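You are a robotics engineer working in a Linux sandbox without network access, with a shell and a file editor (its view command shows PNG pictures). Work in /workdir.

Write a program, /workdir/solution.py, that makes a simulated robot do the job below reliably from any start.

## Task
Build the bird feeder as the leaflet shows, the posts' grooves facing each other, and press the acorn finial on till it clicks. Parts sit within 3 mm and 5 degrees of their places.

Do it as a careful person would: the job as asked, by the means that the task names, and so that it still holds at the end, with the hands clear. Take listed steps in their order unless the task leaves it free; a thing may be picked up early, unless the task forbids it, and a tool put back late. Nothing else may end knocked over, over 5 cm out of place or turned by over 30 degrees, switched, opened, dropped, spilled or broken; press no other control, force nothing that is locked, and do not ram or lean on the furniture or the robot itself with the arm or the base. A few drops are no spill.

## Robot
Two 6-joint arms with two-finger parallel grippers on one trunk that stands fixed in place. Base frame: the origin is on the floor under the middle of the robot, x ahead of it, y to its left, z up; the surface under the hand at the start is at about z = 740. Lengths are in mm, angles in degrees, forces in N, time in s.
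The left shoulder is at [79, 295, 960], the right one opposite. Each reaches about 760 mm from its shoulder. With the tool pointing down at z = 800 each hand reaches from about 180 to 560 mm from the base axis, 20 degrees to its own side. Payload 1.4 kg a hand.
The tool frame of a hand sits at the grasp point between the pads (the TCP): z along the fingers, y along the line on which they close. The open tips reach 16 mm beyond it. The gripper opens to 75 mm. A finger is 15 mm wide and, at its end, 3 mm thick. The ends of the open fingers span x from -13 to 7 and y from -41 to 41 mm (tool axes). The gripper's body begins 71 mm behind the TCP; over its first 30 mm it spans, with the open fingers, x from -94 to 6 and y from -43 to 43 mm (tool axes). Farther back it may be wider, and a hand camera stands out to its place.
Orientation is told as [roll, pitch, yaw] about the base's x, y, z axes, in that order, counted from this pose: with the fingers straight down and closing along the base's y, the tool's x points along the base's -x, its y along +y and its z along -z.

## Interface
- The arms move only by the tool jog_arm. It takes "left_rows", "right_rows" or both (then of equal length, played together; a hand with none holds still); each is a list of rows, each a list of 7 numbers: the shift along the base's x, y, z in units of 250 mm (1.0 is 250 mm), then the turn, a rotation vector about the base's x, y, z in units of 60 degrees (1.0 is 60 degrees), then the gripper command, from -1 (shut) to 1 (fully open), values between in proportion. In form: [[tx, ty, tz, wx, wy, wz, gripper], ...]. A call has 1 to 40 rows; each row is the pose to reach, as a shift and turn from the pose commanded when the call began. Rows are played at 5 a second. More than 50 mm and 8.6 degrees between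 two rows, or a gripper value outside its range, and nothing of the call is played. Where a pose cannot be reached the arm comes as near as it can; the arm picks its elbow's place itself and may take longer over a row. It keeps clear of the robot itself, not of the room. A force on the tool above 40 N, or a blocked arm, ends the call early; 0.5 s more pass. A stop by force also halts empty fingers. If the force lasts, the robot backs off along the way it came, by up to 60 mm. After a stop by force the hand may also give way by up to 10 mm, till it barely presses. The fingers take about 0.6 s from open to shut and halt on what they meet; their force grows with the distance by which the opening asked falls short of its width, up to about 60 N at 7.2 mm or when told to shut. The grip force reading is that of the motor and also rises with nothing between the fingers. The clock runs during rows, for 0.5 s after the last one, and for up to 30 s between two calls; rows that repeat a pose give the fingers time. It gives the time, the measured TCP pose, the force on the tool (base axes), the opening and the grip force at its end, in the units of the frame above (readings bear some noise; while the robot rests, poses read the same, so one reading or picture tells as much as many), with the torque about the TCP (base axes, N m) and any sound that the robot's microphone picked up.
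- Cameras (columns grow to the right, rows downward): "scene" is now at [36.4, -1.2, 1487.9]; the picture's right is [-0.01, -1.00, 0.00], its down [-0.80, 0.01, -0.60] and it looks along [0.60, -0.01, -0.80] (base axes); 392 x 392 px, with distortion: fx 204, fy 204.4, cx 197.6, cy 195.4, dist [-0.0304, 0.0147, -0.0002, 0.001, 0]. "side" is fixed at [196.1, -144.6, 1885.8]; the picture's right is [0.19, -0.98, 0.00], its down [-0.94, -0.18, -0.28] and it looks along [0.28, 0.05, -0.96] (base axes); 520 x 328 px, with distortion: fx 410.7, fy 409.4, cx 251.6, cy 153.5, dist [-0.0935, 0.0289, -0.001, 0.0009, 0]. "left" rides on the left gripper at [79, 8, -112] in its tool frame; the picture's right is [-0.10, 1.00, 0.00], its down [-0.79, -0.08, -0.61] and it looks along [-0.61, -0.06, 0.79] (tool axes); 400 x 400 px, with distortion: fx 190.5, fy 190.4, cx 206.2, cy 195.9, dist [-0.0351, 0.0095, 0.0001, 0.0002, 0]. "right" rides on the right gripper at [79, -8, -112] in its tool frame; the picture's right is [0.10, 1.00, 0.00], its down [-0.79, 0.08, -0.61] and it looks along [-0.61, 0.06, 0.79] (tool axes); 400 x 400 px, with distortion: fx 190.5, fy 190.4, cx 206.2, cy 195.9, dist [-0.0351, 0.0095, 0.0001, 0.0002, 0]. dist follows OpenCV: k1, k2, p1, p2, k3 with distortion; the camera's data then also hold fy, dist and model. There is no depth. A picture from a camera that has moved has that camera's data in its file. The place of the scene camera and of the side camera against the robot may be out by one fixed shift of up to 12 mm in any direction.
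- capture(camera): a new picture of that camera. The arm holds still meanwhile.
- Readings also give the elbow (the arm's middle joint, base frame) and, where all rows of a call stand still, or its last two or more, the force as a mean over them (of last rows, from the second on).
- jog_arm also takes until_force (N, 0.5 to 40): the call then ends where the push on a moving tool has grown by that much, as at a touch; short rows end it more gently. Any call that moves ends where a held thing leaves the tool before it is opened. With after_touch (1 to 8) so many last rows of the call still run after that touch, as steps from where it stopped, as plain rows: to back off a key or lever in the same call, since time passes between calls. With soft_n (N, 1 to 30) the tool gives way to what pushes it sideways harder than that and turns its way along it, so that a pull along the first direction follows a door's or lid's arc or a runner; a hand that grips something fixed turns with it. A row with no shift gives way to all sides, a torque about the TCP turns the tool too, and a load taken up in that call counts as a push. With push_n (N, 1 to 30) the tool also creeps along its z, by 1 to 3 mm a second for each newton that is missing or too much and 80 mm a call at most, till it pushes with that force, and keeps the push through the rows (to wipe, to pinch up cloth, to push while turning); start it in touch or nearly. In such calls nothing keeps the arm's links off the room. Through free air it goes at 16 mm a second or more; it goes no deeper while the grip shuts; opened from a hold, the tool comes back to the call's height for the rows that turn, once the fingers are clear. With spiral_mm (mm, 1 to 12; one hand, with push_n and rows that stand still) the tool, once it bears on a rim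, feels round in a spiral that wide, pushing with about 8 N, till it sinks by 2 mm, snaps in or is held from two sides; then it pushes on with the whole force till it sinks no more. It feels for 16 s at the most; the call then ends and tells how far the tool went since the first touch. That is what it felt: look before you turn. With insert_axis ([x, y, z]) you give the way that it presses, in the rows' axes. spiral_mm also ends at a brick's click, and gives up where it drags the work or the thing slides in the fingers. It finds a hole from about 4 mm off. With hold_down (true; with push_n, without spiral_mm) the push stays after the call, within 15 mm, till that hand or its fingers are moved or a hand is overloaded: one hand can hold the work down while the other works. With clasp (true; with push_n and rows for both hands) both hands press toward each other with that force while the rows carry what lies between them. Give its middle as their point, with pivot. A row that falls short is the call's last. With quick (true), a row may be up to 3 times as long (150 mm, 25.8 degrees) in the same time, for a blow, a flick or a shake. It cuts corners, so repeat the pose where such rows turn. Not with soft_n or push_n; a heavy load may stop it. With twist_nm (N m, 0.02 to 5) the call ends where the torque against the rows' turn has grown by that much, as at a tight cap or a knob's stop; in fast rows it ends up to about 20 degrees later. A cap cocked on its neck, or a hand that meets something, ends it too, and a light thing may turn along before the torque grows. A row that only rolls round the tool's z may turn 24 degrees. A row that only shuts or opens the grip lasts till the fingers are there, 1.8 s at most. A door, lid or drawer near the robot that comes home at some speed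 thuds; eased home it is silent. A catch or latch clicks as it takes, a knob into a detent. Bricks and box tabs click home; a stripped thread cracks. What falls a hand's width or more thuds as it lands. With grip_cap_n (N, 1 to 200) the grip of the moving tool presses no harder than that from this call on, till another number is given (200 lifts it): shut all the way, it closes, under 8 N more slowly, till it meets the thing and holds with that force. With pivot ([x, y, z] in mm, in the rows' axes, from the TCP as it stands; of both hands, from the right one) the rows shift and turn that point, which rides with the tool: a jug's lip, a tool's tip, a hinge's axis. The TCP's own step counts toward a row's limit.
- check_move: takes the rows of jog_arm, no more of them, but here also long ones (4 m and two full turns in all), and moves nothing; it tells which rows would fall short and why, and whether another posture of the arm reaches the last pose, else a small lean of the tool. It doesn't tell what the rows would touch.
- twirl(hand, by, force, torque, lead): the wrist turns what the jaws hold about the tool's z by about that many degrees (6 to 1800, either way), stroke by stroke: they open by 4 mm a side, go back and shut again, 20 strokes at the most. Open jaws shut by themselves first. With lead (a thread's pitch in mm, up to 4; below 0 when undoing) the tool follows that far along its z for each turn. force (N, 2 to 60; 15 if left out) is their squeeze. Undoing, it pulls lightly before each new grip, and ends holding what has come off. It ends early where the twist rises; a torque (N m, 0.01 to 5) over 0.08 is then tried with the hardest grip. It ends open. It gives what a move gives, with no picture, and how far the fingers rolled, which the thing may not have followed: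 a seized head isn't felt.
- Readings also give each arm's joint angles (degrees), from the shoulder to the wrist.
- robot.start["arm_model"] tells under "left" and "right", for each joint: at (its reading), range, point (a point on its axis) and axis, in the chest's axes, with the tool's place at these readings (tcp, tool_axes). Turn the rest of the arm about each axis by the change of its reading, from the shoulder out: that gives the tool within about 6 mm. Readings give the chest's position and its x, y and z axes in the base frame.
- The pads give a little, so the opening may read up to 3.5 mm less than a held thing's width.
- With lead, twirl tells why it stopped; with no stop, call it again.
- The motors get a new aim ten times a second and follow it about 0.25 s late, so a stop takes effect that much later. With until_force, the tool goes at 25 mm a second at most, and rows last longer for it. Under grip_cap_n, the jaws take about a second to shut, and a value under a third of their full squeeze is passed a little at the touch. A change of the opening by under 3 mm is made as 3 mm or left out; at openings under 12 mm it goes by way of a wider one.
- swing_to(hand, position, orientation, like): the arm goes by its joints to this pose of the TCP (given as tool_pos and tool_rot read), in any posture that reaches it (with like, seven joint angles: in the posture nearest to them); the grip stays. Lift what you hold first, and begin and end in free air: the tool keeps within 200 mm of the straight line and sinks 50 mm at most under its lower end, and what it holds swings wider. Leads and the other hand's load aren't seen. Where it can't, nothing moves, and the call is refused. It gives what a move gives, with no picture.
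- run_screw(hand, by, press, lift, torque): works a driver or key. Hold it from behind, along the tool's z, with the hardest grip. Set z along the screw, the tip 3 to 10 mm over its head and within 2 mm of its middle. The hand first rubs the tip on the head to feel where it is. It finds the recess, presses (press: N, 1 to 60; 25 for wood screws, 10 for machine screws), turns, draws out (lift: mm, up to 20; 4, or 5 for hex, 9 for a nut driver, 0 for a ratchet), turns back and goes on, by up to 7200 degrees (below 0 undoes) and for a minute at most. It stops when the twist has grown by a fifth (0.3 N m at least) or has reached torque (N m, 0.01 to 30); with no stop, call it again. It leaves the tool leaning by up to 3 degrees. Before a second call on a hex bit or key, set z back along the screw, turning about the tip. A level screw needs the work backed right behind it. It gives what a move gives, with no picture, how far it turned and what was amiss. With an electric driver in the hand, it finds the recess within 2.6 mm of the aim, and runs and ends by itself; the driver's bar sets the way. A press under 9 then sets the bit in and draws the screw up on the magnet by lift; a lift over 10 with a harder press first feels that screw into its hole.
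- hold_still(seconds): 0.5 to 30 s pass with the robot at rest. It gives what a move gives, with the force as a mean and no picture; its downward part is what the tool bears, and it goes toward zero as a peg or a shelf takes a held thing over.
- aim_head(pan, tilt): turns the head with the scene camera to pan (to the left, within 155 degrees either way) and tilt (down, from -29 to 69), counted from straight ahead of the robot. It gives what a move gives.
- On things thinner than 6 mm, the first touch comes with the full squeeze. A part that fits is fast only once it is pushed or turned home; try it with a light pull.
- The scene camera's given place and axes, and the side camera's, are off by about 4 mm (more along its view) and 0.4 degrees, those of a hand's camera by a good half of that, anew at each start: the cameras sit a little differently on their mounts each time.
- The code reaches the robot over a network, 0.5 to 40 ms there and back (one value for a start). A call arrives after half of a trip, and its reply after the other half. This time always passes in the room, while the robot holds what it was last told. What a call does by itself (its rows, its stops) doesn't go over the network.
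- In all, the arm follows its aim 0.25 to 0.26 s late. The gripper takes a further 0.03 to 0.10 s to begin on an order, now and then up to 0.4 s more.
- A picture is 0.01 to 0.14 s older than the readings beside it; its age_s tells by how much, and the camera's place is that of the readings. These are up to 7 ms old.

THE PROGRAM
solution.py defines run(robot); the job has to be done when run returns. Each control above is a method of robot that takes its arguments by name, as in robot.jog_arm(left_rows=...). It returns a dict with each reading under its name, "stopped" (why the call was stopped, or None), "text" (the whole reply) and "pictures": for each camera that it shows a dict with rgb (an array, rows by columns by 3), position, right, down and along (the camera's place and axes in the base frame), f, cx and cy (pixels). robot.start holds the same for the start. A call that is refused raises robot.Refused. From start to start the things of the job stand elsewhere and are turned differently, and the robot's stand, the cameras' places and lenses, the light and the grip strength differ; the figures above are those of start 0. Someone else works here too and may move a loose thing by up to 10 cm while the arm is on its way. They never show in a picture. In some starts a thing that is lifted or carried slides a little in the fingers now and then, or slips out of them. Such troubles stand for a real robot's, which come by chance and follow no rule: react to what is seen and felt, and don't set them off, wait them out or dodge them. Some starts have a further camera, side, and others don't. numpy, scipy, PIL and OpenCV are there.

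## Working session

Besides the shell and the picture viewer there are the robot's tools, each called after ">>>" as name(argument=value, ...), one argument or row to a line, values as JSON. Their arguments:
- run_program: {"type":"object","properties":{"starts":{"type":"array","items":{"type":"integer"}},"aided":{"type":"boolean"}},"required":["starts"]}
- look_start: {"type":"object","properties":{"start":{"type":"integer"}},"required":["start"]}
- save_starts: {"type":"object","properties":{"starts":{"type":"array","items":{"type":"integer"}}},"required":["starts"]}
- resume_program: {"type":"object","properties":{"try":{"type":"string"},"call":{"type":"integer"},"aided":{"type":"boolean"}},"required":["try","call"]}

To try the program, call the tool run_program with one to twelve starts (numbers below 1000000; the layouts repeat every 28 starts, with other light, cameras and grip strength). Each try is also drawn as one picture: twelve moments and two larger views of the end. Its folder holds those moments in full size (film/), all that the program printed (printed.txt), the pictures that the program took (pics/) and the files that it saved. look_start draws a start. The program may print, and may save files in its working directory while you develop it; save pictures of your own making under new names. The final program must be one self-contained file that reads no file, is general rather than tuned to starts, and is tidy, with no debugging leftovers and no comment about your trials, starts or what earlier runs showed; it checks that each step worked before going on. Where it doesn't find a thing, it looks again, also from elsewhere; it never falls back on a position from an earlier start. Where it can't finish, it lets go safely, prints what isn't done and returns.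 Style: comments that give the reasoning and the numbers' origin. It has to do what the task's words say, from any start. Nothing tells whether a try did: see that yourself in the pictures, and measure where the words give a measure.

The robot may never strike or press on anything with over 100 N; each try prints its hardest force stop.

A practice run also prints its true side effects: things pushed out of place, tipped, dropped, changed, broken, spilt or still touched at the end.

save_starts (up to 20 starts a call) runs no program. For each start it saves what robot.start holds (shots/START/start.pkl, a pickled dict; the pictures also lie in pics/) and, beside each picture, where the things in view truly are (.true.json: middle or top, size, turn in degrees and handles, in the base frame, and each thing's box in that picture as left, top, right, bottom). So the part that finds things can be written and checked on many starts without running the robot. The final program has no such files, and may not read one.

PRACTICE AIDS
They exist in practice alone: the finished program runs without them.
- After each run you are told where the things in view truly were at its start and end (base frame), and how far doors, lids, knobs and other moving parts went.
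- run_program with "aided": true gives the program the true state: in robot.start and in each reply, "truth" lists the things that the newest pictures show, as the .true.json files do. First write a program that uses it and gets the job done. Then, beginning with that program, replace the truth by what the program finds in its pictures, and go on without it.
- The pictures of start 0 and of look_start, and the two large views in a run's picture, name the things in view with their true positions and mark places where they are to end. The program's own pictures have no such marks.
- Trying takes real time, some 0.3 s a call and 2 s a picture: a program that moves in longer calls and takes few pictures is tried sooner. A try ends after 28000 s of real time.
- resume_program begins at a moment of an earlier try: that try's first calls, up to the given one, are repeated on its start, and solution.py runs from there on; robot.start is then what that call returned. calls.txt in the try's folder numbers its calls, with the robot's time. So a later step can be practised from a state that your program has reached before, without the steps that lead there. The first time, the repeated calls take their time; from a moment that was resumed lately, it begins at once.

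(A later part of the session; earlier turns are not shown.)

View /workdir/v/all_a.png

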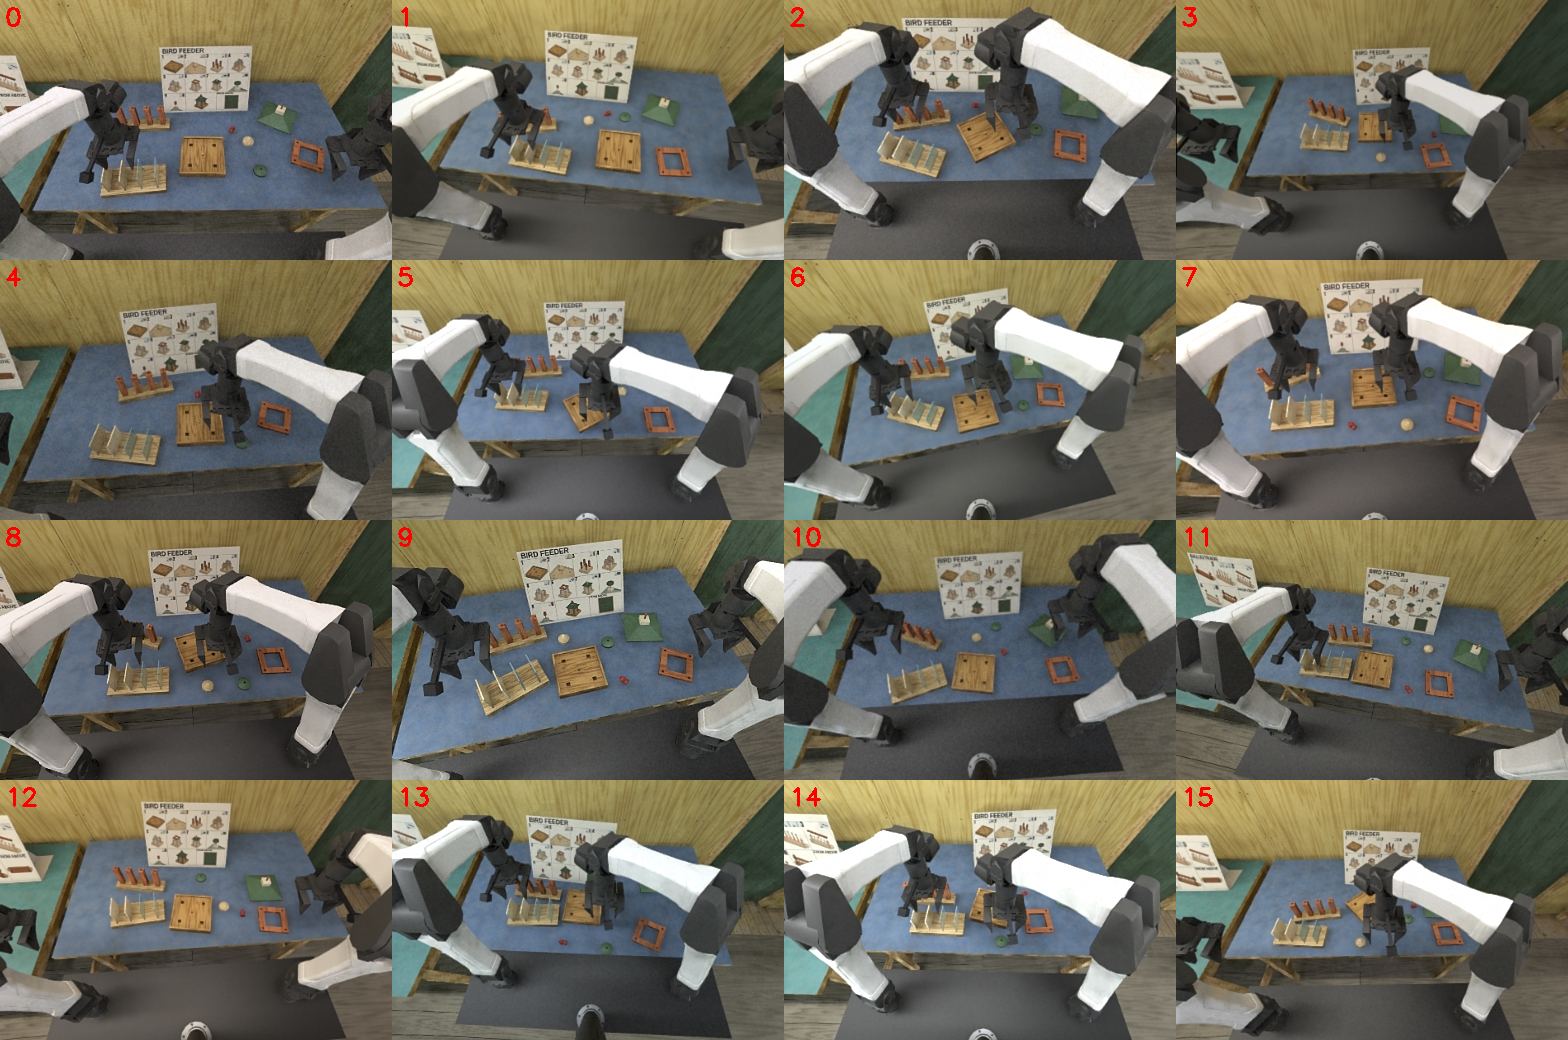

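```bash
cd /workdir; cat > lay.py <<'E'
import pickle, json, numpy as np, glob
def truth(i):
    out=[]
    for f in sorted(glob.glob(f'/workdir/shots/{i}/pics/*.true.json')):
        for t in json.load(open(f))['things']:
            if not any(o['name']==t['name'] and np.linalg.norm(np.subtract(o['centre'],t['centre']))<3 for o in out): out.append(t)
    return out
if __name__=='__main__':
  for i in range(28):
    s=pickle.load(open(f'shots/{i}/start.pkl','rb'))
    T=truth(i)
    r=[]
    for n in ['feeder base','post rack','panel rack','seed cone','top frame','feeder roof','round cupola roof','acorn finial']:
        t=[x for x in T if x['name']==n]
        r.append('%4d,%4d,%4d'%(t[0]['centre'][0],t[0]['centre'][1],t[0]['yaw']) if t else ' '*14)
    print('%2d'%i,len(s['pictures']),'|'.join(r), set(x['name'] for x in T)-{'feeder base','post rack','panel rack','seed cone','top frame','feeder roof','round cupola roof','acorn finial','grooved post','port wall','window pane'}, T[0]['foot_top_z'])
E
python3 lay.py; python3 -c "
from lay import *
import collections
S=collections.defaultdict(set)
for i in range(28):
    for t in truth(i): S[t['name']].add((tuple(t['size']),tuple(t['foot_top_z']),t['tilt'],tuple(k for k in t if k not in('name','centre','size','yaw','tilt','foot_top_z','box'))))
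for k,v in S.items(): print(k,v)
"
```

```text
 0 4  483, -33,  -1| 655, 236, -88| 374, 230, -85| 563,-239,-150| 487,-485,-113| 709,-407,  60| 420,-267, -95| 623,-171, -22 set() [740.0, 776.0]
 1 4  420, -60,  -1| 497, 351, -76| 350, 260, -94| 570,  86, -31| 400,-289,   5| 678,-262,  72| 613, -87,  11| 620,   3, -60 set() [740.0, 776.0]
 2 4  376, -16, 116| 451, 257, -81| 285, 270,-107| 516,-189,  18| 326,-362,  77| 539,-450,-101| 403,-232,  15| 527,  27, -88 set() [740.0, 776.0]
 3 4  519, -35, 179|              | 440, 225, -95| 340, -59, 132| 345,-335,  95| 542,-489,  -9| 531,-223,-140| 469,-356,-177 set() [740.0, 776.0]
 4 4  446, -40,  -1|              | 360, 238,-100| 628,-173,-121| 459,-355,-112| 717,-363,-126| 361,-196,-124| 592, -41,  -1 set() [740.0, 776.0]
 5 4  409,  -7,-152| 640, 256, -87| 459, 316, -94| 509,-185,  19| 347,-341, 179| 562,-425, -88| 604, -55, -92| 566,-273,  94 set() [740.0, 776.0]
 6 4  345, -49,  93| 603, 162, -96| 381, 218,-116| 448,-204, 166| 357,-432,  73| 545,-372, 171| 328,-282, -79| 526,-240, -66 set() [740.0, 776.0]
 7 4  455, -34,  90| 532, 316, -72| 349, 250, -90| 276,-154,-120| 307,-393,  65| 523,-449,-107| 516,-296,-120| 292,  61,-137 set() [740.0, 776.0]
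 8 4  513, -50, 105| 602, 237,-111| 374, 204, -91| 335, -71,-100| 435,-374, 178| 735,-408,  33| 335,-222, -47| 562,-284,-170 set() [740.0, 776.0]
 9 4  402, -53, -88| 594, 172, -81| 386, 194, -69| 567, -18,-105| 354,-439,-118| 561,-367, 170| 515,-199, 162| 330,-211,-142 set() [740.0, 776.0]
10 4  318,  13,  -9| 520, 291,-115| 281, 264, -73| 512,  -6,-140| 309,-399,   4| 537,-385,  40| 581,-114, -35| 422,-134,-150 set() [740.0, 776.0]
11 4  417,  92,   0| 564, 246, -86| 385, 321, -85| 595,-173, 104| 403,-225,-178| 598,-394,-112| 632, -50,-117| 348, -82,-138 set() [740.0, 776.0]
12 4  427, -13, 171|              | 442, 233, -85| 456,-168,  56| 370,-383, 171| 551,-382,  -1| 643, -74, -99| 413,-249, 169 set() [740.0, 776.0]
13 4  420,  55, -94| 492, 292, -96| 366, 290, -88| 431,-114,  23| 291,-259, 157| 605,-315,  96| 216, -61,  63| 236, 138, -99 set() [740.0, 776.0]
14 4  492, -34,  76| 538, 272, -90| 398, 213, -92| 657, -33,  69| 429,-253, -87| 571,-462,  64| 321, -76,  26| 582,-202, -58 set() [740.0, 776.0]
15 4  598,  14, 129|              | 416, 341, -94| 378,  50, 154| 423,-381,  92| 595,-370, 177| 514,-198,-165| 596,-243, 108 set() [740.0, 776.0]
16 4  499,  26, -73|              | 472, 362, -95| 660, 130,  72| 389,-362,  97| 675,-320,  -6| 350,-164,-149| 456,-231,-154 set() [740.0, 776.0]
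17 4  485,  -4, -90| 535, 301, -77| 376, 228, -98| 659,-206,  84| 357,-291,   6| 526,-368, -87| 329,  19, 115| 471,-160,-103 set() [740.0, 776.0]
18 4  457, -24, 113| 608, 248, -89| 407, 242, -66| 467,-255, -96| 347,-396, -73| 551,-436,  78| 550,-214, 120| 343,-242, 140 set() [740.0, 776.0]
19 4  400, -40,  76| 596, 318, -72| 402, 235, -94| 558,  64, -74| 385,-416,   0| 569,-341, -71| 610, -65,  54| 322,-197,  22 set() [740.0, 776.0]
20 4  477, -29,  98| 525, 223, -84| 306, 236, -84| 287,-245,-152| 427,-429,  20| 657,-358, 161| 283,  21,-167| 456,-202, -51 set() [740.0, 776.0]
21 4  485, -59,-102| 517, 242, -92| 338, 251, -73| 418,-286, 120| 272,-392, -73| 474,-482,  -2| 310,-257,  51| 343,-156,  99 set() [740.0, 776.0]
22 4  559, -67, -94| 561, 169, -93| 409, 252, -93| 367,-186, 100| 420,-390, -75| 637,-499, 140| 457,-235,  14| 391,-117, -50 set() [740.0, 776.0]
23 4  376,   0, 110| 568, 286, -83| 395, 290, -71| 569, -77, 101| 319,-384,   4| 504,-349,  80| 538,  57,   2| 639, -67,  54 set() [740.0, 776.0]
24 4  446,-119,-161| 533, 136,-102| 354, 203, -80| 624, -53,  27| 344,-513, -21| 637,-457, 172| 459,-290,  83| 272,-222, 112 set() [740.0, 776.0]
25 4  496,  89,   3| 532, 379, -82| 380, 332,-101| 438, -63, -97| 442,-285, -79| 663,-239, -37| 392,-153, -15| 350,  43,  93 set() [740.0, 776.0]
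26 4  453, -42,-162| 465, 209,-110| 298, 222, -84| 538,-215,-102| 286,-404,-173| 499,-405, 125| 258,-255, 160| 471,-205, -39 set() [740.0, 776.0]
27 4  490, -89, -78|              | 482, 184, -66| 396,-335,-178| 423,-468, 110| 632,-377, -63| 439,-252,-172| 717,-121, -93 set() [740.0, 776.0]
feeder base {((180.0, 180.0, 36.0), (740.0, 776.0), 0, ())}
seed cone {((48.0, 48.0, 36.0), (740.0, 776.0), 0, ())}
grooved post {((24.0, 24.0, 127.0), (750.0, 877.0), 0, ())}
port wall {((85.0, 4.0, 98.0), (748.0, 846.0), 0, ())}
window pane {((85.0, 4.0, 98.0), (748.0, 846.0), 0, ())}
top frame {((126.0, 126.0, 12.0), (740.0, 752.0), 0, ())}
feeder roof {((160.0, 160.0, 94.0), (740.0, 834.0), 0, ())}
round cupola roof {((56.0, 56.0, 18.0), (740.0, 758.0), 0, ())}
acorn finial {((24.0, 24.0, 36.0), (739.0, 764.0), 88, ())}
panel rack {((240.0, 110.0, 28.0), (740.0, 768.0), 0, ())}
post rack {((240.0, 60.0, 26.0), (740.0, 766.0), 0, ())}
```

>>> look_start(
  start=9,
)

```text
t: 0.0
left_tool_pos: [322.2, 224.5, 1007.4]
left_tool_rot: [0.1, 0.7, -0.1]
left_ft_force: [-0.5, 0.0, -0.3]
left_torque: [0.01, 0.02, -0.01]
left_finger_gap: 75.0
left_grip_force: 0.0
left_joint angles: [13.8, 10.4, 0.0, 87.1, 83.2, 89.9, 13.7]
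left_elbow: [126.2, 284.1, 1220.1]
right_tool_pos: [277.7, -439.5, 961.3]
right_tool_rot: [-0.7, 0.1, -0.3]
right_ft_force: [-0.4, 0.0, 0.3]
right_torque: [0.0, 0.01, -0.02]
right_finger_gap: 75.0
right_grip_force: 0.0
right_joint angles: [-27.7, 5.3, 0.0, 103.3, 71.1, 90.7, -27.5]
right_elbow: [99.1, -321.2, 1223.0]
chest position: [-0.1, 0.0, 960.1]
chest axes: [[1.0, 0.0, 0.0], [0.0, 1.0, 0.0], [0.0, 0.0, 1.0]]
head pan, tilt: [-12.0, 58.6]
pictures: runs/003_start9/pics/000_scene.png, runs/003_start9/pics/000_right.png, runs/003_start9/pics/000_left.png, runs/003_start9/pics/000_side.png
```

```bash
cd /workdir; python3 -c "
import cv2, numpy as np
im=cv2.imread('shots/0/pics/000_side.png')
cv2.imwrite('v/a.png',cv2.resize(im[0:250,60:460],None,fx=3.5,fy=3.5,interpolation=cv2.INTER_CUBIC))
"; ls runs/*
```

```text
pics
```

View /workdir/v/a.png

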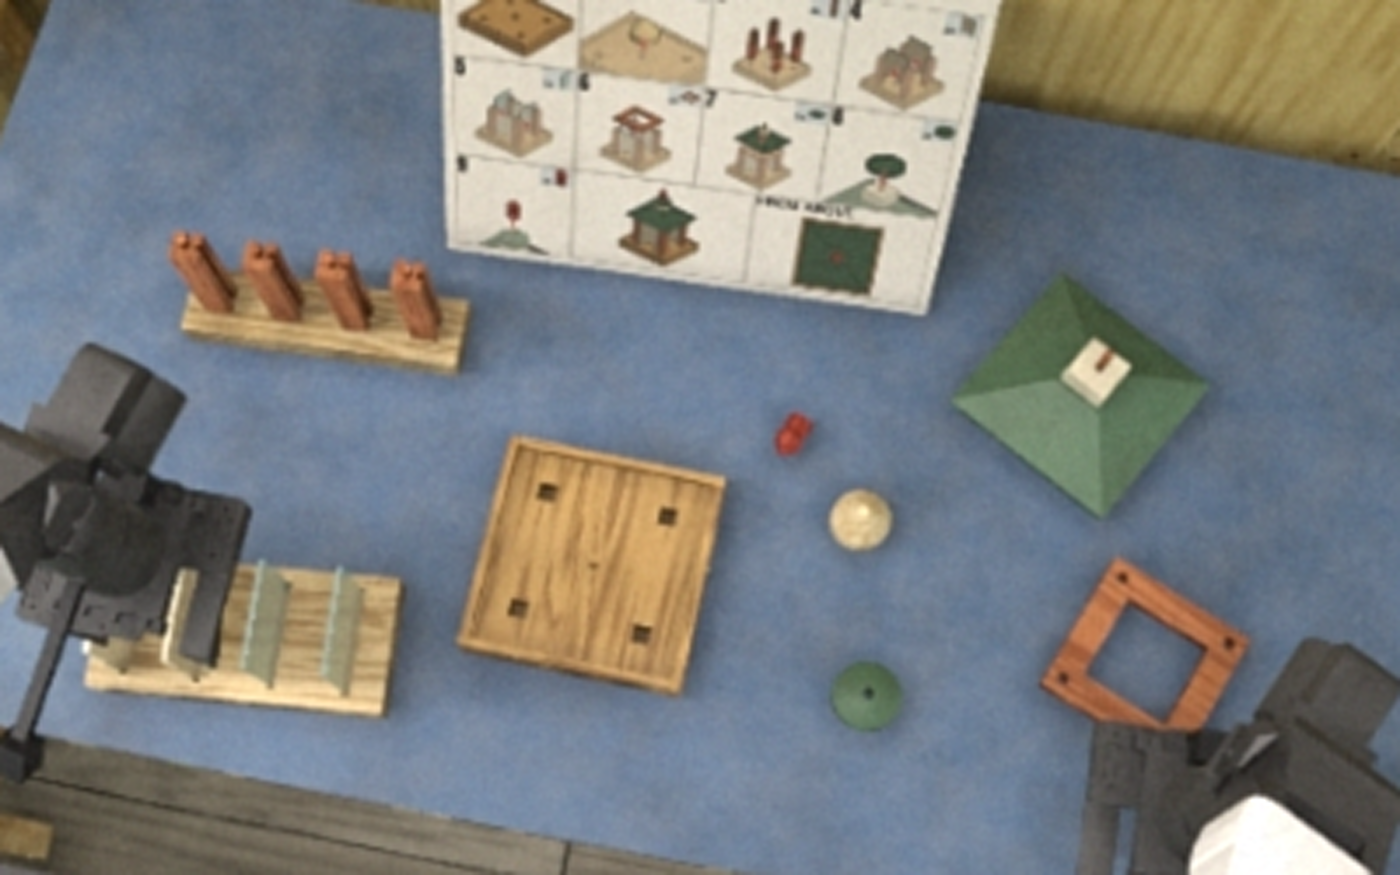

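```bash
cd /workdir; cat > explib.py <<'E'
import numpy as np, pickle, time
from scipy.spatial.transform import Rotation as Rot
R0=np.diag([-1.,1,-1])
def rpy2R(r): return Rot.from_euler('xyz',r,degrees=True).as_matrix()@R0
def R2rpy(R): return Rot.from_matrix(R@R0.T).as_euler('xyz',degrees=True)
class Bot:
    def __init__(s,robot):
        s.r=robot; s.last=robot.start; s.log=[]
        s.cmd={h:(np.array(s.last[h+'_tool_pos'],float),rpy2R(s.last[h+'_tool_rot'])) for h in('left','right')}
        s.g={'left':1.,'right':1.}
    def rec(s,tag,res):
        s.last=res; s.log.append((tag,{h:(s.cmd[h][0].copy(),s.cmd[h][1].copy()) for h in s.cmd},res))
    def move(s,h,p,R,g=None,step=35,astep=7,hold=1,**kw):
        p0,Ra=s.cmd[h]; p=np.array(p,float)
        if g is not None: s.g[h]=g
        w=Rot.from_matrix(R@Ra.T).as_rotvec(degrees=True)
        n=max(1,int(np.ceil(max(np.linalg.norm(p-p0)/step,np.linalg.norm(w)/astep))))
        rows=[list((p-p0)*k/n/250)+list(w*k/n/60)+[s.g[h]] for k in list(range(1,n+1))+[n]*hold]
        res=s.r.jog_arm(**{h+'_rows':rows},**kw)
        s.cmd[h]=(p,R); s.rec('move '+h,res)
        print(h,'cmd',np.round(p,1),np.round(R2rpy(R),1),'got',res[h+'_tool_pos'],res[h+'_tool_rot'],res[h+'_ft_force'],res['stopped'],list(res.get('pictures',{})))
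        return res
    def cap(s,c,tag=''):
        res=s.r.capture(camera=c); s.rec('cap '+c+' '+tag,res); return res
    def save(s): pickle.dump(s.log,open('log.pkl','wb'))
def look(target,dist,az,el,h):
    """tool pose which puts the hand camera dist from target, looking along azimuth az, el below level"""
    R=rpy2R([0,-(52.4-el),0]); R=Rot.from_euler('z',az,degrees=True).as_matrix()@R
    d=np.array([np.cos(np.radians(az))*np.cos(np.radians(el)),np.sin(np.radians(az))*np.cos(np.radians(el)),-np.sin(np.radians(el))])
    c=np.array(target)-dist*d
    return c-R@np.array([79,8 if h=='left' else -8,-112]),R
E
cat > prog.py <<'E'
def run(robot):
    b=Bot(robot)
    print([k for k in dir(robot) if not k.startswith('_')])
    try:
        # leaflet
        r=b.move('left',[420,150,1000],rpy2R([0,-30,0])); print(r['text'])
        for p,rp in [([620,60,990],[0,-60,-10]),([720,0,1000],[0,-80,-10]),([720,0,900],[0,-80,-10])]:
            b.move('left',p,rpy2R(rp)); r=b.cap('left')
        print(r['text'])
        b.move('left',[600,100,1000],rpy2R([0,-40,0]))
        for p,rp in [([630,240,930],[0,-20,0]),([640,206,915],[0,0,0]),([380,230,910],[0,0,0]),([380,230,910],[0,0,-60]),([380,230,910],[0,0,60])]:
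            b.move('left',p,rpy2R(rp)); b.cap('left')
        b.move('left',[320,350,1000],rpy2R([0,0,0]))
        for p,rp in [([487,-485,820],[0,0,0]),([640,-407,890],[0,-20,0]),([600,-190,830],[0,-10,0]),([540,-239,810],[0,0,0]),([420,-267,800],[0,0,0]),([500,-33,850],[0,0,0])]:
            q=b.cmd['right'][0].copy(); q[2]=max(q[2],900); b.move('right',q,b.cmd['right'][1])
            b.move('right',[p[0],p[1],900],rpy2R(rp))
            b.move('right',p,rpy2R(rp)); b.cap('right')
    finally:
        b.save()
E
cat explib.py prog.py > solution.py
```

```text
(no output)
```

>>> run_program(
  starts=[0],
  aided=true,
)

```text
start 0: the program ran to its end; ended at 47 s after 43 calls; force stops 0; side effects: none; picture: runs/004_start0/film.png
truly, at the start (base frame, mm): feeder base middle [483.0, -33.0, 758.0], turned -1.0 degrees; seed cone middle [563.0, -239.0, 758.0], turned -150.0 degrees; grooved post middle [652.0, 326.0, 813.0], turned -88.0 degrees; grooved post middle [654.0, 266.0, 813.0], turned -88.0 degrees; grooved post middle [656.0, 206.0, 813.0], turned -88.0 degrees; grooved post middle [658.0, 146.0, 813.0], turned -88.0 degrees; port wall middle [366.0, 320.0, 797.0], turned 5.0 degrees; window pane middle [377.0, 200.0, 797.0], turned 5.0 degrees; port wall middle [372.0, 260.0, 797.0], turned 5.0 degrees; window pane middle [383.0, 141.0, 797.0], turned 5.0 degrees; top frame middle [487.0, -485.0, 746.0], turned -113.0 degrees; feeder roof middle [709.0, -407.0, 787.0], turned 60.0 degrees; round cupola roof middle [420.0, -267.0, 749.0], turned -95.0 degrees; acorn finial middle [623.0, -171.0, 752.0], turned -22.0 degrees; panel rack middle [374.0, 230.0, 754.0], turned -85.0 degrees; post rack middle [655.0,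 236.0, 753.0], turned -88.0 degrees
truly, at the end (base frame, mm): feeder base middle [483.0, -33.0, 758.0], turned -1.0 degrees; seed cone middle [563.0, -239.0, 758.0], turned -150.0 degrees; grooved post middle [652.0, 326.0, 813.0], turned -88.0 degrees; grooved post middle [654.0, 266.0, 813.0], turned -88.0 degrees; grooved post middle [656.0, 206.0, 813.0], turned -88.0 degrees; grooved post middle [658.0, 146.0, 813.0], turned -88.0 degrees; port wall middle [366.0, 320.0, 797.0], turned 5.0 degrees; window pane middle [377.0, 200.0, 797.0], turned 5.0 degrees; port wall middle [372.0, 260.0, 797.0], turned 5.0 degrees; window pane middle [383.0, 141.0, 797.0], turned 5.0 degrees; top frame middle [487.0, -485.0, 746.0], turned -113.0 degrees; feeder roof middle [709.0, -407.0, 787.0], turned 60.0 degrees; round cupola roof middle [420.0, -267.0, 749.0], turned -95.0 degrees; acorn finial middle [623.0, -171.0, 752.0], turned -22.0 degrees; panel rack middle [374.0, 230.0, 754.0], turned -85.0 degrees
2, -0.2] [-0.4, 0.7, -0.4] stopped in row 9 (left hand): the arm was blocked; the commanded pose is now the measured one []
left cmd [380. 230. 910.] [  0.   0. -60.] got [347.3, 163.4, 969.6] [0.0, -34.8, -60.0] [-0.2, 0.5, 0.0] None []
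left cmd [380. 230. 910.] [ 0.  0. 60.] got [346.5, 163.8, 969.9] [-0.1, -34.6, 59.5] [-0.5, 0.6, 0.3] None []
left cmd [ 320.  350. 1000.] [0. 0. 0.] got [288.4, 283.5, 1058.1] [-0.4, -34.6, 0.3] [-0.1, 0.3, -0.7] None []
right cmd [ 284.7 -435.6  962.5] [-0.6  0.1 -0.3] got [284.6, -435.6, 962.5] [-0.6, 0.1, -0.3] [-0.2, 0.2, -0.9] None []
right cmd [ 487. -485.  900.] [0. 0. 0.] got [477.2, -483.4, 903.4] [-0.2, 0.0, 0.0] [3.7, -0.7, 0.3] None []
right cmd [ 487. -485.  820.] [0. 0. 0.] got [477.8, -483.1, 826.3] [-0.4, -0.4, 0.1] [-2.6, 0.7, 0.3] None []
right cmd [ 487. -485.  900.] [0. 0. 0.] got [480.3, -483.6, 904.2] [-0.5, -0.6, 0.1] [1.3, 0.2, 1.0] None []
right cmd [ 640. -407.  900.] [  0. -20.   0.] got [495.3, -472.3, 902.7] [-0.5, -2.2, 0.2] [-1.9, 0.4, 0.9] None []
right cmd [ 640. -407.  890.] [  0. -20.   0.] got [495.0, -471.3, 884.4] [0.0, -2.1, 0.2] [-2.5, 0.7, -0.8] None []
right cmd [ 640. -407.  900.] [  0. -20.   0.] got [498.5, -473.2, 900.8] [-0.5, -3.4, 0.2] [2.4, -0.9, 0.6] None []
right cmd [ 600. -190.  900.] [  0. -10.   0.] got [455.7, -254.1, 901.3] [-0.3, 6.8, 0.3] [-1.2, -1.0, -0.8] None []
right cmd [ 600. -190.  830.] [  0. -10.   0.] got [460.9, -253.9, 835.7] [-0.2, 5.9, 0.2] [-0.4, -0.7, 0.9] None []
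right cmd [ 600. -190.  900.] [  0. -10.   0.] got [454.8, -254.9, 893.0] [-0.4, 7.9, 0.1] [0.6, -0.2, -0.7] None []
right cmd [ 540. -239.  900.] [0. 0. 0.] got [398.3, -302.7, 895.5] [-0.1, 16.8, -0.2] [1.1, -0.9, 0.1] None []
right cmd [ 540. -239.  810.] [0. 0. 0.] got [398.4, -303.0, 814.9] [-0.1, 16.2, -0.2] [0.5, 0.4, 2.0] None []
right cmd [ 540. -239.  900.] [0. 0. 0.] got [395.9, -302.7, 894.4] [-0.1, 17.4, -0.1] [-0.2, -0.6, -0.1] None []
right cmd [ 420. -267.  900.] [0. 0. 0.] got [276.8, -331.0, 899.7] [0.1, 17.0, -0.1] [1.1, 0.3, 0.7] None []
right cmd [ 420. -267.  800.] [0. 0. 0.] got [279.3, -331.2, 803.3] [0.0, 16.2, 0.0] [-0.4, -0.3, 0.9] None []
right cmd [ 420. -267.  900.] [0. 0. 0.] got [275.8, -330.9, 896.5] [0.1, 17.2, -0.1] [0.1, -1.4, -0.4] None []
right cmd [500. -33. 900.] [0. 0. 0.] got [357.0, -99.6, 902.2] [-0.2, 16.2, 0.3] [-1.0, -1.5, -0.2] None []
right cmd [500. -33. 850.] [0. 0. 0.] got [360.7, -97.1, 855.3] [0.0, 15.9, 0.3] [0.1, 0.4, 0.0] None []
```

```bash
cd /workdir; ls runs/004_start0 runs/004_start0/pics | head -60; head -c 5000 runs/004_start0/printed.txt; head -20 runs/004_start0/calls.txt
```

```text
runs/004_start0:
calls.txt
film
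film.png
log.pkl
pics
printed.txt
solution.py

runs/004_start0/pics:
000_left.json
000_left.png
000_right.json
000_right.png
000_scene.json
000_scene.png
000_side.json
000_side.png
003_left.json
003_left.png
006_left.json
006_left.png
008_left.json
008_left.png
011_left.json
011_left.png
013_left.json
013_left.png
016_left.json
016_left.png
018_left.json
018_left.png
021_left.json
021_left.png
027_right.json
027_right.png
031_right.json
031_right.png
036_right.json
036_right.png
041_right.json
041_right.png
046_right.json
046_right.png
050_right.json
050_right.png
['Refused', 'start']
left cmd [ 420.  150. 1000.] [  0. -30.   0.] got [417.1, 150.9, 997.7] [0.0, -29.0, -0.4] [1.0, 0.3, 0.5] None []
t: 1.7
left_tool_pos: [417.1, 150.9, 997.7]
left_tool_rot: [0.0, -29.0, -0.4]
left_ft_force: [1.0, 0.3, 0.5]
left_torque: [-0.01, 0.01, -0.02]
left_finger_gap: 75.0
left_grip_force: 0.1
left_joint angles: [25.3, 9.4, 0.0, 92.0, 51.9, 101.8, 22.1]
left_elbow: [117.1, 273.0, 1220.1]
right_tool_pos: [284.7, -435.6, 962.5]
right_tool_rot: [-0.6, 0.1, -0.3]
right_ft_force: [1.3, 0.1, -0.1]
right_torque: [-0.01, 0.0, 0.0]
right_finger_gap: 75.0
right_grip_force: 0.0
right_joint angles: [-26.4, 6.3, 0.0, 102.0, 71.6, 90.6, -26.2]
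right_elbow: [104.0, -322.1, 1221.8]
left joints allow a turn about the tool's z of: [140.0, -90.0]
chest position: [0.1, 0.1, 959.9]
chest axes: [[1.0, 0.0, 0.0], [0.0, 1.0, 0.0], [0.0, 0.0, 1.0]]
head pan, tilt: [-0.8, 52.8]
left cmd [620.  60. 990.] [ -0. -60. -10.] got [617.0, 63.4, 993.1] [-0.2, -59.4, -9.5] [-2.2, 0.4, -0.7] None []
left cmd [ 720.    0. 1000.] [  0. -80. -10.] got [720.0, 2.5, 1007.2] [-2.4, -80.4, -7.5] [3.1, -0.8, -0.1] None []
left cmd [720.   0. 900.] [  0. -80. -10.] got [721.8, -0.7, 911.3] [-2.6, -80.5, -7.3] [0.4, 0.0, 1.3] None []
taken
left cmd [ 600.  100. 1000.] [  0. -40.   0.] got [599.6, 99.6, 988.9] [1.4, -38.7, -1.1] [2.8, -1.0, -0.1] None []
left cmd [630. 240. 930.] [  0. -20.   0.] got [605.7, 139.0, 969.6] [0.7, -33.1, 0.1] [0.9, -0.1, -0.3] None []
left cmd [640. 206. 915.] [0. 0. 0.] got [607.9, 138.3, 965.8] [0.7, -33.3, 0.1] [1.1, 0.2, -1.2] None []
left cmd [380. 230. 910.] [0. 0. 0.] got [345.8, 164.3, 965.7] [-0.3, -34.2, -0.2] [-0.4, 0.7, -0.4] stopped in row 9 (left hand): the arm was blocked; the commanded pose is now the measured one []
left cmd [380. 230. 910.] [  0.   0. -60.] got [347.3, 163.4, 969.6] [0.0, -34.8, -60.0] [-0.2, 0.5, 0.0] None []
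left cmd [380. 230. 910.] [ 0.  0. 60.] got [346.5, 163.8, 969.9] [-0.1, -34.6, 59.5] [-0.5, 0.6, 0.3] None []
left cmd [ 320.  350. 1000.] [0. 0. 0.] got [288.4, 283.5, 1058.1] [-0.4, -34.6, 0.3] [-0.1, 0.3, -0.7] None []
right cmd [ 284.7 -435.6  962.5] [-0.6  0.1 -0.3] got [284.6, -435.6, 962.5] [-0.6, 0.1, -0.3] [-0.2, 0.2, -0.9] None []
right cmd [ 487. -485.  900.] [0. 0. 0.] got [477.2, -483.4, 903.4] [-0.2, 0.0, 0.0] [3.7, -0.7, 0.3] None []
right cmd [ 487. -485.  820.] [0. 0. 0.] got [477.8, -483.1, 826.3] [-0.4, -0.4, 0.1] [-2.6, 0.7, 0.3] None []
right cmd [ 487. -485.  900.] [0. 0. 0.] got [480.3, -483.6, 904.2] [-0.5, -0.6, 0.1] [1.3, 0.2, 1.0] None []
right cmd [ 640. -407.  900.] [  0. -20.   0.] got [495.3, -472.3, 902.7] [-0.5, -2.2, 0.2] [-1.9, 0.4, 0.9] None []
right cmd [ 640. -407.  890.] [  0. -20.   0.] got [495.0, -471.3, 884.4] [0.0, -2.1, 0.2] [-2.5, 0.7, -0.8] None []
right cmd [ 640. -407.  900.] [  0. -20.   0.] got [498.5, -473.2, 900.8] [-0.5, -3.4, 0.2] [2.4, -0.9, 0.6] None []
right cmd [ 600. -190.  900.] [  0. -10.   0.] got [455.7, -254.1, 901.3] [-0.3, 6.8, 0.3] [-1.2, -1.0, -0.8] None []
right cmd [ 600. -190.  830.] [  0. -10.   0.] got [460.9, -253.9, 835.7] [-0.2, 5.9, 0.2] [-0.4, -0.7, 0.9] None []
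right cmd [ 600. -190.  900.] [  0. -10.   0.] got [454.8, -254.9, 893.0] [-0.4, 7.9, 0.1] [0.6, -0.2, -0.7] None []
right cmd [ 540. -239.  900.] [0. 0. 0.] got [398.3, -302.7, 895.5] [-0.1, 16.8, -0.2] [1.1, -0.9, 0.1] None []
right cmd [ 540. -239.  810.] [0. 0. 0.] got [398.4, -303.0, 814.9] [-0.1, 16.2, -0.2] [0.5, 0.4, 2.0] None []
right cmd [ 540. -239.  900.] [0. 0. 0.] got [395.9, -302.7, 894.4] [-0.1, 17.4, -0.1] [-0.2, -0.6, -0.1] None []
right cmd [ 420. -267.  900.] [0. 0. 0.] got [276.8, -331.0, 899.7] [0.1, 17.0, -0.1] [1.1, 0.3, 0.7] None []
right cmd [ 420. -267.  800.] [0. 0. 0.] got [279.3, -331.2, 803.3] [0.0, 16.2, 0.0] [-0.4, -0.3, 0.9] None []
right cmd [ 420. -267.  900.] [0. 0. 0.] got [275.8, -330.9, 896.5] [0.1, 17.2, -0.1] [0.1, -1.4, -0.4] None []
right cmd [500. -33. 900.] [0. 0. 0.] got [357.0, -99.6, 902.2] [-0.2, 16.2, 0.3] [-1.0, -1.5, -0.2] None []
right cmd [500. -33. 850.] [0. 0. 0.] got [360.7, -97.1, 855.3] [0.0, 15.9, 0.3] [0.1, 0.4, 0.0] None []
1 1.7 s jog_arm
2 3.9 s jog_arm
3 3.9 s capture
4 5.4 s jog_arm
5 5.4 s capture
6 6.7 s jog_arm
7 6.7 s capture
8 8.6 s jog_arm
9 9.6 s jog_arm
10 9.6 s capture
11 10.3 s jog_arm
12 10.3 s capture
13 13.1 s jog_arm
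14 13.1 s capture
15 15.7 s jog_arm
16 15.7 s capture
17 20.0 s jog_arm
18 20.0 s capture
19 22.5 s jog_arm
20 23.4 s jog_arm
```

View /workdir/runs/004_start0/film.png

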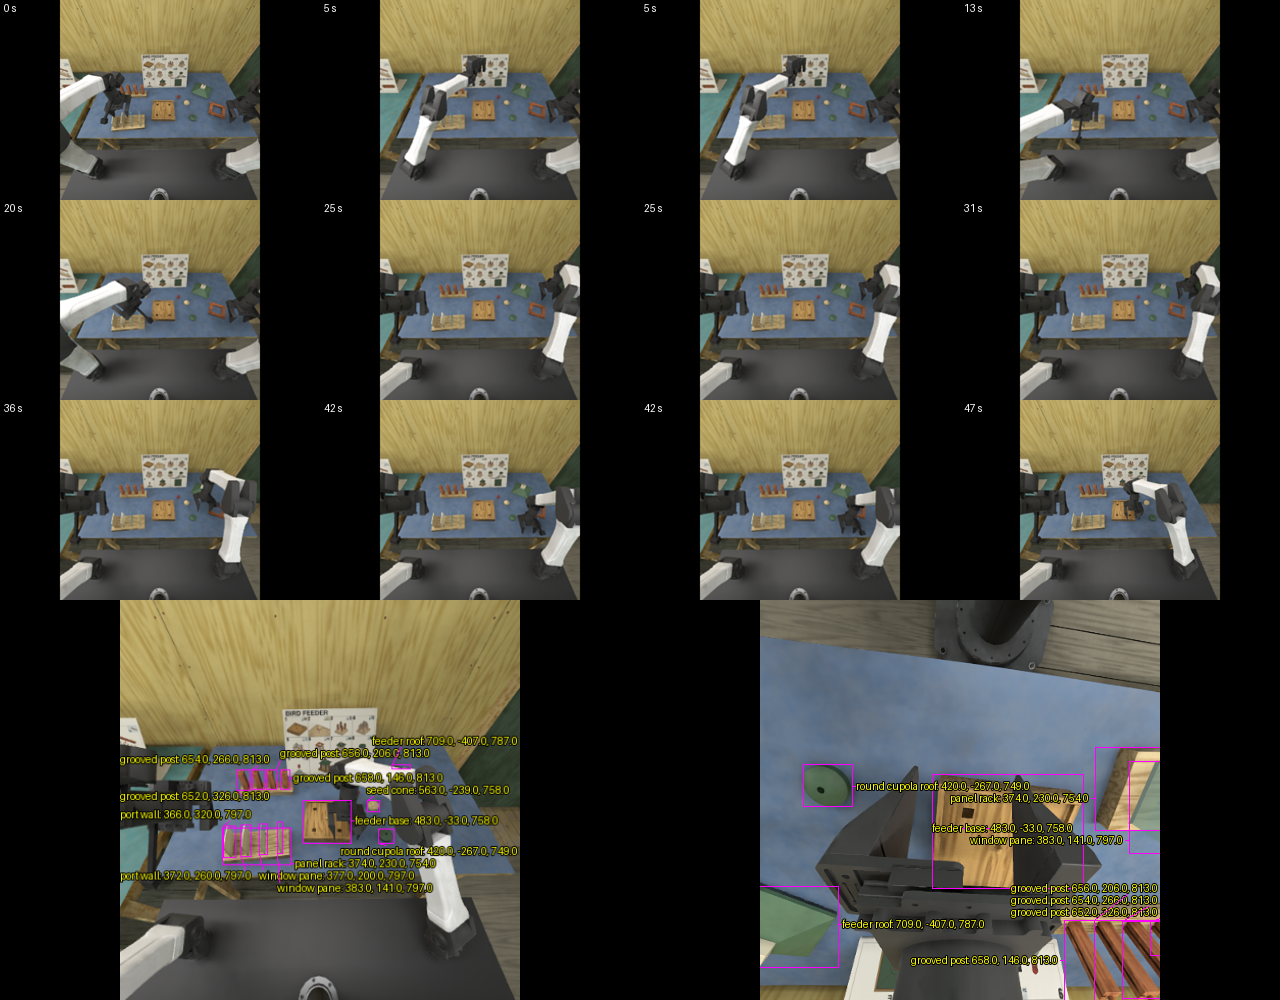

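```bash
cd /workdir; python3 -c "
import pickle,cv2,numpy as np
L=pickle.load(open('runs/004_start0/log.pkl','rb'))
for i in [8,10,12,22]:
    t=L[i][2]['text'].split('\n'); print(i,L[i][0],[x for x in t if not x.startswith(('right_t','right_f','right_g','right_e','chest','head','left_t','left_f','left_g','left_e'))])
print(L[2][2].keys()); print(L[0][2].keys())
print(L[2][2]['truth'])
ims=[cv2.resize(L[i][2]['pictures']['left']['rgb'][::-1,::-1,::-1],None,fx=2,fy=2,interpolation=cv2.INTER_CUBIC) for i in (4,6)]
cv2.imwrite('v/a.png',np.hstack(ims))
"
```

```text
8 move left ['t: 9.6', 'left_joint angles: [18.4, 61.4, 0.0, 16.7, 70.4, 100.6, 15.6]', "left hand out of reach, approached as far as the arm can: row 2 (row 2: the arm can't take that pose from this posture; short by 21.0 mm and 3.0 degrees)", 'right_joint angles: [-26.5, 6.3, 0.0, 102.0, 71.6, 90.6, -26.2]', "left joints allow a turn about the tool's z of: [10.0, -100.0]"]
10 move left ['t: 10.3', 'left_joint angles: [18.3, 61.9, 0.0, 16.6, 69.8, 100.7, 15.6]', "left hand out of reach, approached as far as the arm can: row 1 (row 1: the arm can't take that pose from this posture; short by 12.0 mm and 7.0 degrees)", 'right_joint angles: [-26.5, 6.3, 0.0, 102.0, 71.6, 90.6, -26.2]', "left joints allow a turn about the tool's z of: [10.0, -100.0]"]
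12 move left ['t: 13.1', 'left_joint angles: [30.5, -9.3, 0.0, 119.6, 39.1, 106.3, 25.8]', 'right_joint angles: [-26.5, 6.3, 0.0, 102.0, 71.6, 90.6, -26.2]', "left joints allow a turn about the tool's z of: [150.0, -90.0]", 'stops so far: 1', 'stopped in row 9 (left hand): the arm was blocked; the commanded pose is now the measured one']
22 cap right  ['taken']
dict_keys(['stopped', 'text', 'taken', 'truth', 'pictures'])
dict_keys(['stopped', 'text', 't', 'left_tool_pos', 'left_tool_rot', 'left_ft_force', 'left_torque', 'left_finger_gap', 'left_grip_force', 'left_joint angles', 'left_elbow', 'right_tool_pos', 'right_tool_rot', 'right_ft_force', 'right_torque', 'right_finger_gap', 'right_grip_force', 'right_joint angles', 'right_elbow', "left joints allow a turn about the tool's z of", 'chest position', 'chest axes', 'head pan, tilt', 'truth', 'pictures'])
[{'name': 'feeder base', 'centre': [483.0, -33.0, 758.0], 'size': [180.0, 180.0, 36.0], 'yaw': -1.0, 'tilt': 0, 'foot_top_z': [740.0, 776.0]}, {'name': 'seed cone', 'centre': [563.0, -239.0, 758.0], 'size': [48.0, 48.0, 36.0], 'yaw': -150.0, 'tilt': 0, 'foot_top_z': [740.0, 776.0]}, {'name': 'grooved post', 'centre': [652.0, 326.0, 813.0], 'size': [24.0, 24.0, 127.0], 'yaw': -88.0, 'tilt': 0, 'foot_top_z': [750.0, 877.0]}, {'name': 'grooved post', 'centre': [654.0, 266.0, 813.0], 'size': [24.0, 24.0, 127.0], 'yaw': -88.0, 'tilt': 0, 'foot_top_z': [750.0, 877.0]}, {'name': 'grooved post', 'centre': [656.0, 206.0, 813.0], 'size': [24.0, 24.0, 127.0], 'yaw': -88.0, 'tilt': 0, 'foot_top_z': [750.0, 877.0]}, {'name': 'grooved post', 'centre': [658.0, 146.0, 813.0], 'size': [24.0, 24.0, 127.0], 'yaw': -88.0, 'tilt': 0, 'foot_top_z': [750.0, 877.0]}, {'name': 'port wall', 'centre': [366.0, 320.0, 797.0], 'size': [85.0, 4.0, 98.0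], 'yaw': 5.0, 'tilt': 0, 'foot_top_z': [748.0, 846.0]}, {'name': 'window pane', 'centre': [377.0, 200.0, 797.0], 'size': [85.0, 4.0, 98.0], 'yaw': 5.0, 'tilt': 0, 'foot_top_z': [748.0, 846.0]}, {'name': 'port wall', 'centre': [372.0, 260.0, 797.0], 'size': [85.0, 4.0, 98.0], 'yaw': 5.0, 'tilt': 0, 'foot_top_z': [748.0, 846.0]}, {'name': 'window pane', 'centre': [383.0, 141.0, 797.0], 'size': [85.0, 4.0, 98.0], 'yaw': 5.0, 'tilt': 0, 'foot_top_z': [748.0, 846.0]}, {'name': 'top frame', 'centre': [487.0, -485.0, 746.0], 'size': [126.0, 126.0, 12.0], 'yaw': -113.0, 'tilt': 0, 'foot_top_z': [740.0, 752.0]}, {'name': 'feeder roof', 'centre': [709.0, -407.0, 787.0], 'size': [160.0, 160.0, 94.0], 'yaw': 60.0, 'tilt': 0, 'foot_top_z': [740.0, 834.0]}, {'name': 'round cupola roof', 'centre': [420.0, -267.0, 749.0], 'size': [56.0, 56.0, 18.0], 'yaw': -95.0, 'tilt': 0, 'foot_top_z': [740.0, 758.0]}, {'name': 'acorn finial', 'centre': [623.0, -171.0, 752.0], 'size': [24.0, 24.0, 36.0], 'yaw': -22.0, 'tilt': 88, 'foot_top_z': [739.0, 764.0]}, {'name': 'post rack', 'centre': [655.0, 236.0, 753.0], 'size': [240.0, 60.0, 26.0], 'yaw': -88.0, 'tilt': 0, 'foot_top_z': [740.0, 766.0]}, {'name': 'leaflet', 'centre': [848.0, -55.0, 873.0], 'size': [420.0, 193.0, 265.0], 'yaw': -88.0, 'tilt': 0, 'foot_top_z': [740.0, 1005.0]}]
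```

View /workdir/v/a.png

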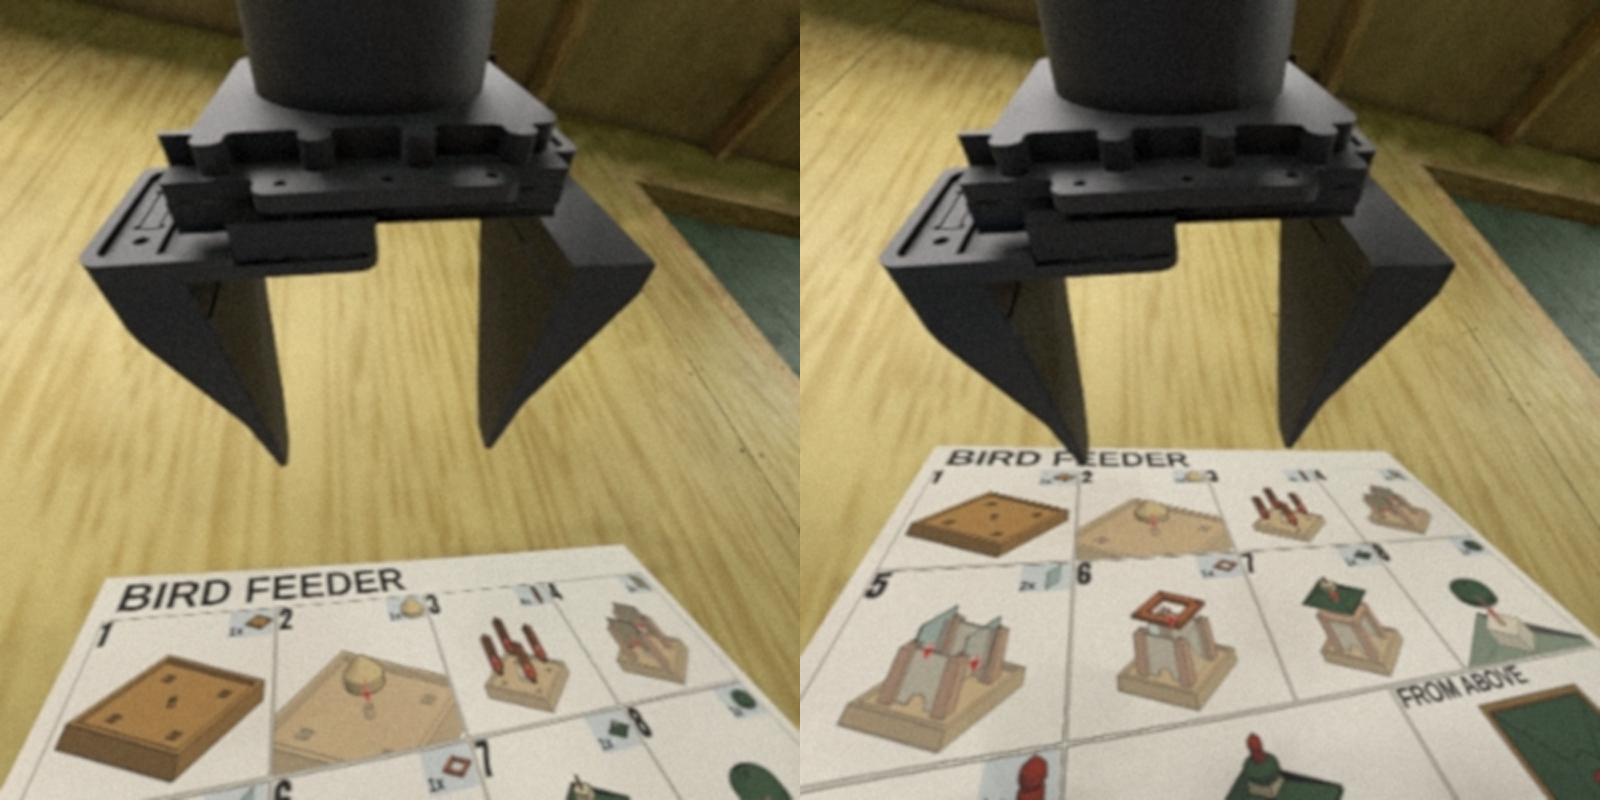

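```bash
cd /workdir; cat > kin0.py <<'E'
import numpy as np,pickle
from scipy.spatial.transform import Rotation as Rot
from explib import *
np.set_printoptions(precision=2,suppress=True,linewidth=160)
def fk(m,q):
    p=np.array(m['tcp']); R=np.array(m['tool_axes']).T
    for i in (6,5,4,3,1,0):
        r=Rot.from_rotvec(np.array(m['axis'][i])/np.linalg.norm(m['axis'][i])*(q[i]-m['at'][i]),degrees=True).as_matrix()
        p=r@(p-m['point'][i])+m['point'][i]; R=r@R
    return p+[0,0,960],R
if __name__=='__main__':
  s=pickle.load(open('shots/0/start.pkl','rb'))
  L=pickle.load(open('runs/004_start0/log.pkl','rb'))
  for tag,c,r in L[::3]:
    if tag.startswith('move'):
        h=tag[5:]
        p,R=fk(s['arm_model'][h],r[h+'_joint angles'])
        print(h,p-r[h+'_tool_pos'],R2rpy(R)-r[h+'_tool_rot'])
  # canonical form at reference joints
  for i in (0,1,2,9,13):
    s=pickle.load(open(f'shots/{i}/start.pkl','rb'))
    for h in('left','right'):
        m=s['arm_model'][h]; q=[0,0,0,90,90,90,0]
        pts=np.array(m['point']); ax=np.array(m['axis'])
        for j in (6,5,4,3,1,0):
            r=Rot.from_rotvec(ax[j]*(q[j]-m['at'][j]),degrees=True).as_matrix()
            pts[j+1:]=(pts[j+1:]-pts[j])@r.T+pts[j]; ax[j+1:]=ax[j+1:]@r.T
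        p,R=fk(m,q)
        print(i,h,pts[[0,1,3,4,5,6]].ravel(),p,R2rpy(R))
        if i==0: print(ax[[0,1,3,4,5,6]].ravel())
E
python3 kin0.py
```

```text
left [ 0.08 -0.09  0.29] [ 0.01 -0.01  0.  ]
left [ 0.04 -0.05  0.51] [-0.35  0.02  0.34]
left [ 0.42 -0.1   0.27] [ 0.02 -0.09  0.07]
left [ 0.11 -0.13  0.05] [ 0.03  0.01 -0.02]
right [ 0.09  0.4  -0.01] [0.02 0.01 0.  ]
right [-0.29 -0.38  0.14] [0.02 0.03 0.02]
right [-0.05  0.51 -0.17] [0.01 0.06 0.04]
right [-0.   -0.16 -0.14] [-0.05 -0.    0.01]
right [-0.41 -0.32  0.04] [-0.02  0.07 -0.05]
right [ 0.4  -0.02  0.19] [-0.01 -0.03  0.06]
0 left [ 60.   300.   -40.9   80.01 300.    -0.    80.03 299.98 263.97 325.   299.93 323.97 364.57 299.96 249.95 324.99 299.99 214.66] [ 281.04  299.94 1043.69] [-0.  0. -0.]
[ 0.  0. -1.  0.  1.  0.  0.  1. -0.  0.  1. -0.  1. -0. -0.  0.  0.  1.]
0 right [  60.   -300.    -40.9    79.99 -300.      0.     80.   -300.01  263.99  324.96 -300.02  323.98  364.52 -300.01  249.97  324.98 -300.07  214.67] [ 281.07 -300.06 1043.67] [-0.01 -0.    0.  ]
[ 0.  0.  1.  0.  1.  0.  0.  1.  0.  0.  1.  0. -1.  0. -0.  0. -0. -1.]
1 left [ 60.   300.   -40.9   79.98 299.96   0.    79.97 299.97 263.99 325.02 300.01 324.   364.56 299.96 250.04 325.   299.98 214.7 ] [ 280.97  299.96 1043.7 ] [-0.   -0.   -0.01]
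1 right [  60.   -300.    -40.9    80.06 -300.      0.     80.02 -299.99  264.03  324.99 -299.94  324.    364.54 -299.99  249.98  325.04 -300.    214.7 ] [ 281.02 -299.98 1043.67] [0.   0.   0.01]
2 left [ 60.   300.   -40.9   79.98 300.01   0.    79.98 299.94 263.96 325.05 299.94 323.96 364.53 299.98 250.01 324.98 300.04 214.74] [ 280.94  299.97 1043.74] [ 0.    0.01 -0.  ]
2 right [  60.   -300.    -40.9    79.95 -299.96    0.     80.   -299.97  264.05  324.99 -299.99  324.04  364.46 -299.97  250.04  324.96 -299.95  214.73] [ 280.97 -299.97 1043.69] [ 0.  0. -0.]
9 left [ 60.   300.   -40.9   79.98 299.97   0.    80.03 300.   263.98 325.02 299.95 324.05 364.5  300.04 250.06 325.02 300.06 214.74] [ 281.05  300.05 1043.74] [ 0.   -0.01 -0.  ]
9 right [  60.   -300.    -40.9    79.99 -300.      0.     79.99 -300.    264.02  324.99 -299.99  324.04  364.51 -299.95  250.06  325.04 -299.98  214.73] [ 281.02 -299.96 1043.66] [ 0.   -0.    0.01]
13 left [ 60.   300.   -40.9   80.   299.94   0.    80.   299.98 263.98 324.96 299.95 324.01 364.48 300.02 249.96 324.93 300.04 214.71] [ 281.02  300.01 1043.68] [-0. -0. -0.]
13 right [  60.   -300.    -40.9    79.95 -299.99    0.     80.02 -300.01  263.98  325.01 -300.02  324.03  364.54 -300.    250.03  325.01 -299.99  214.73] [ 281.04 -299.99 1043.75] [ 0.  0. -0.]
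```

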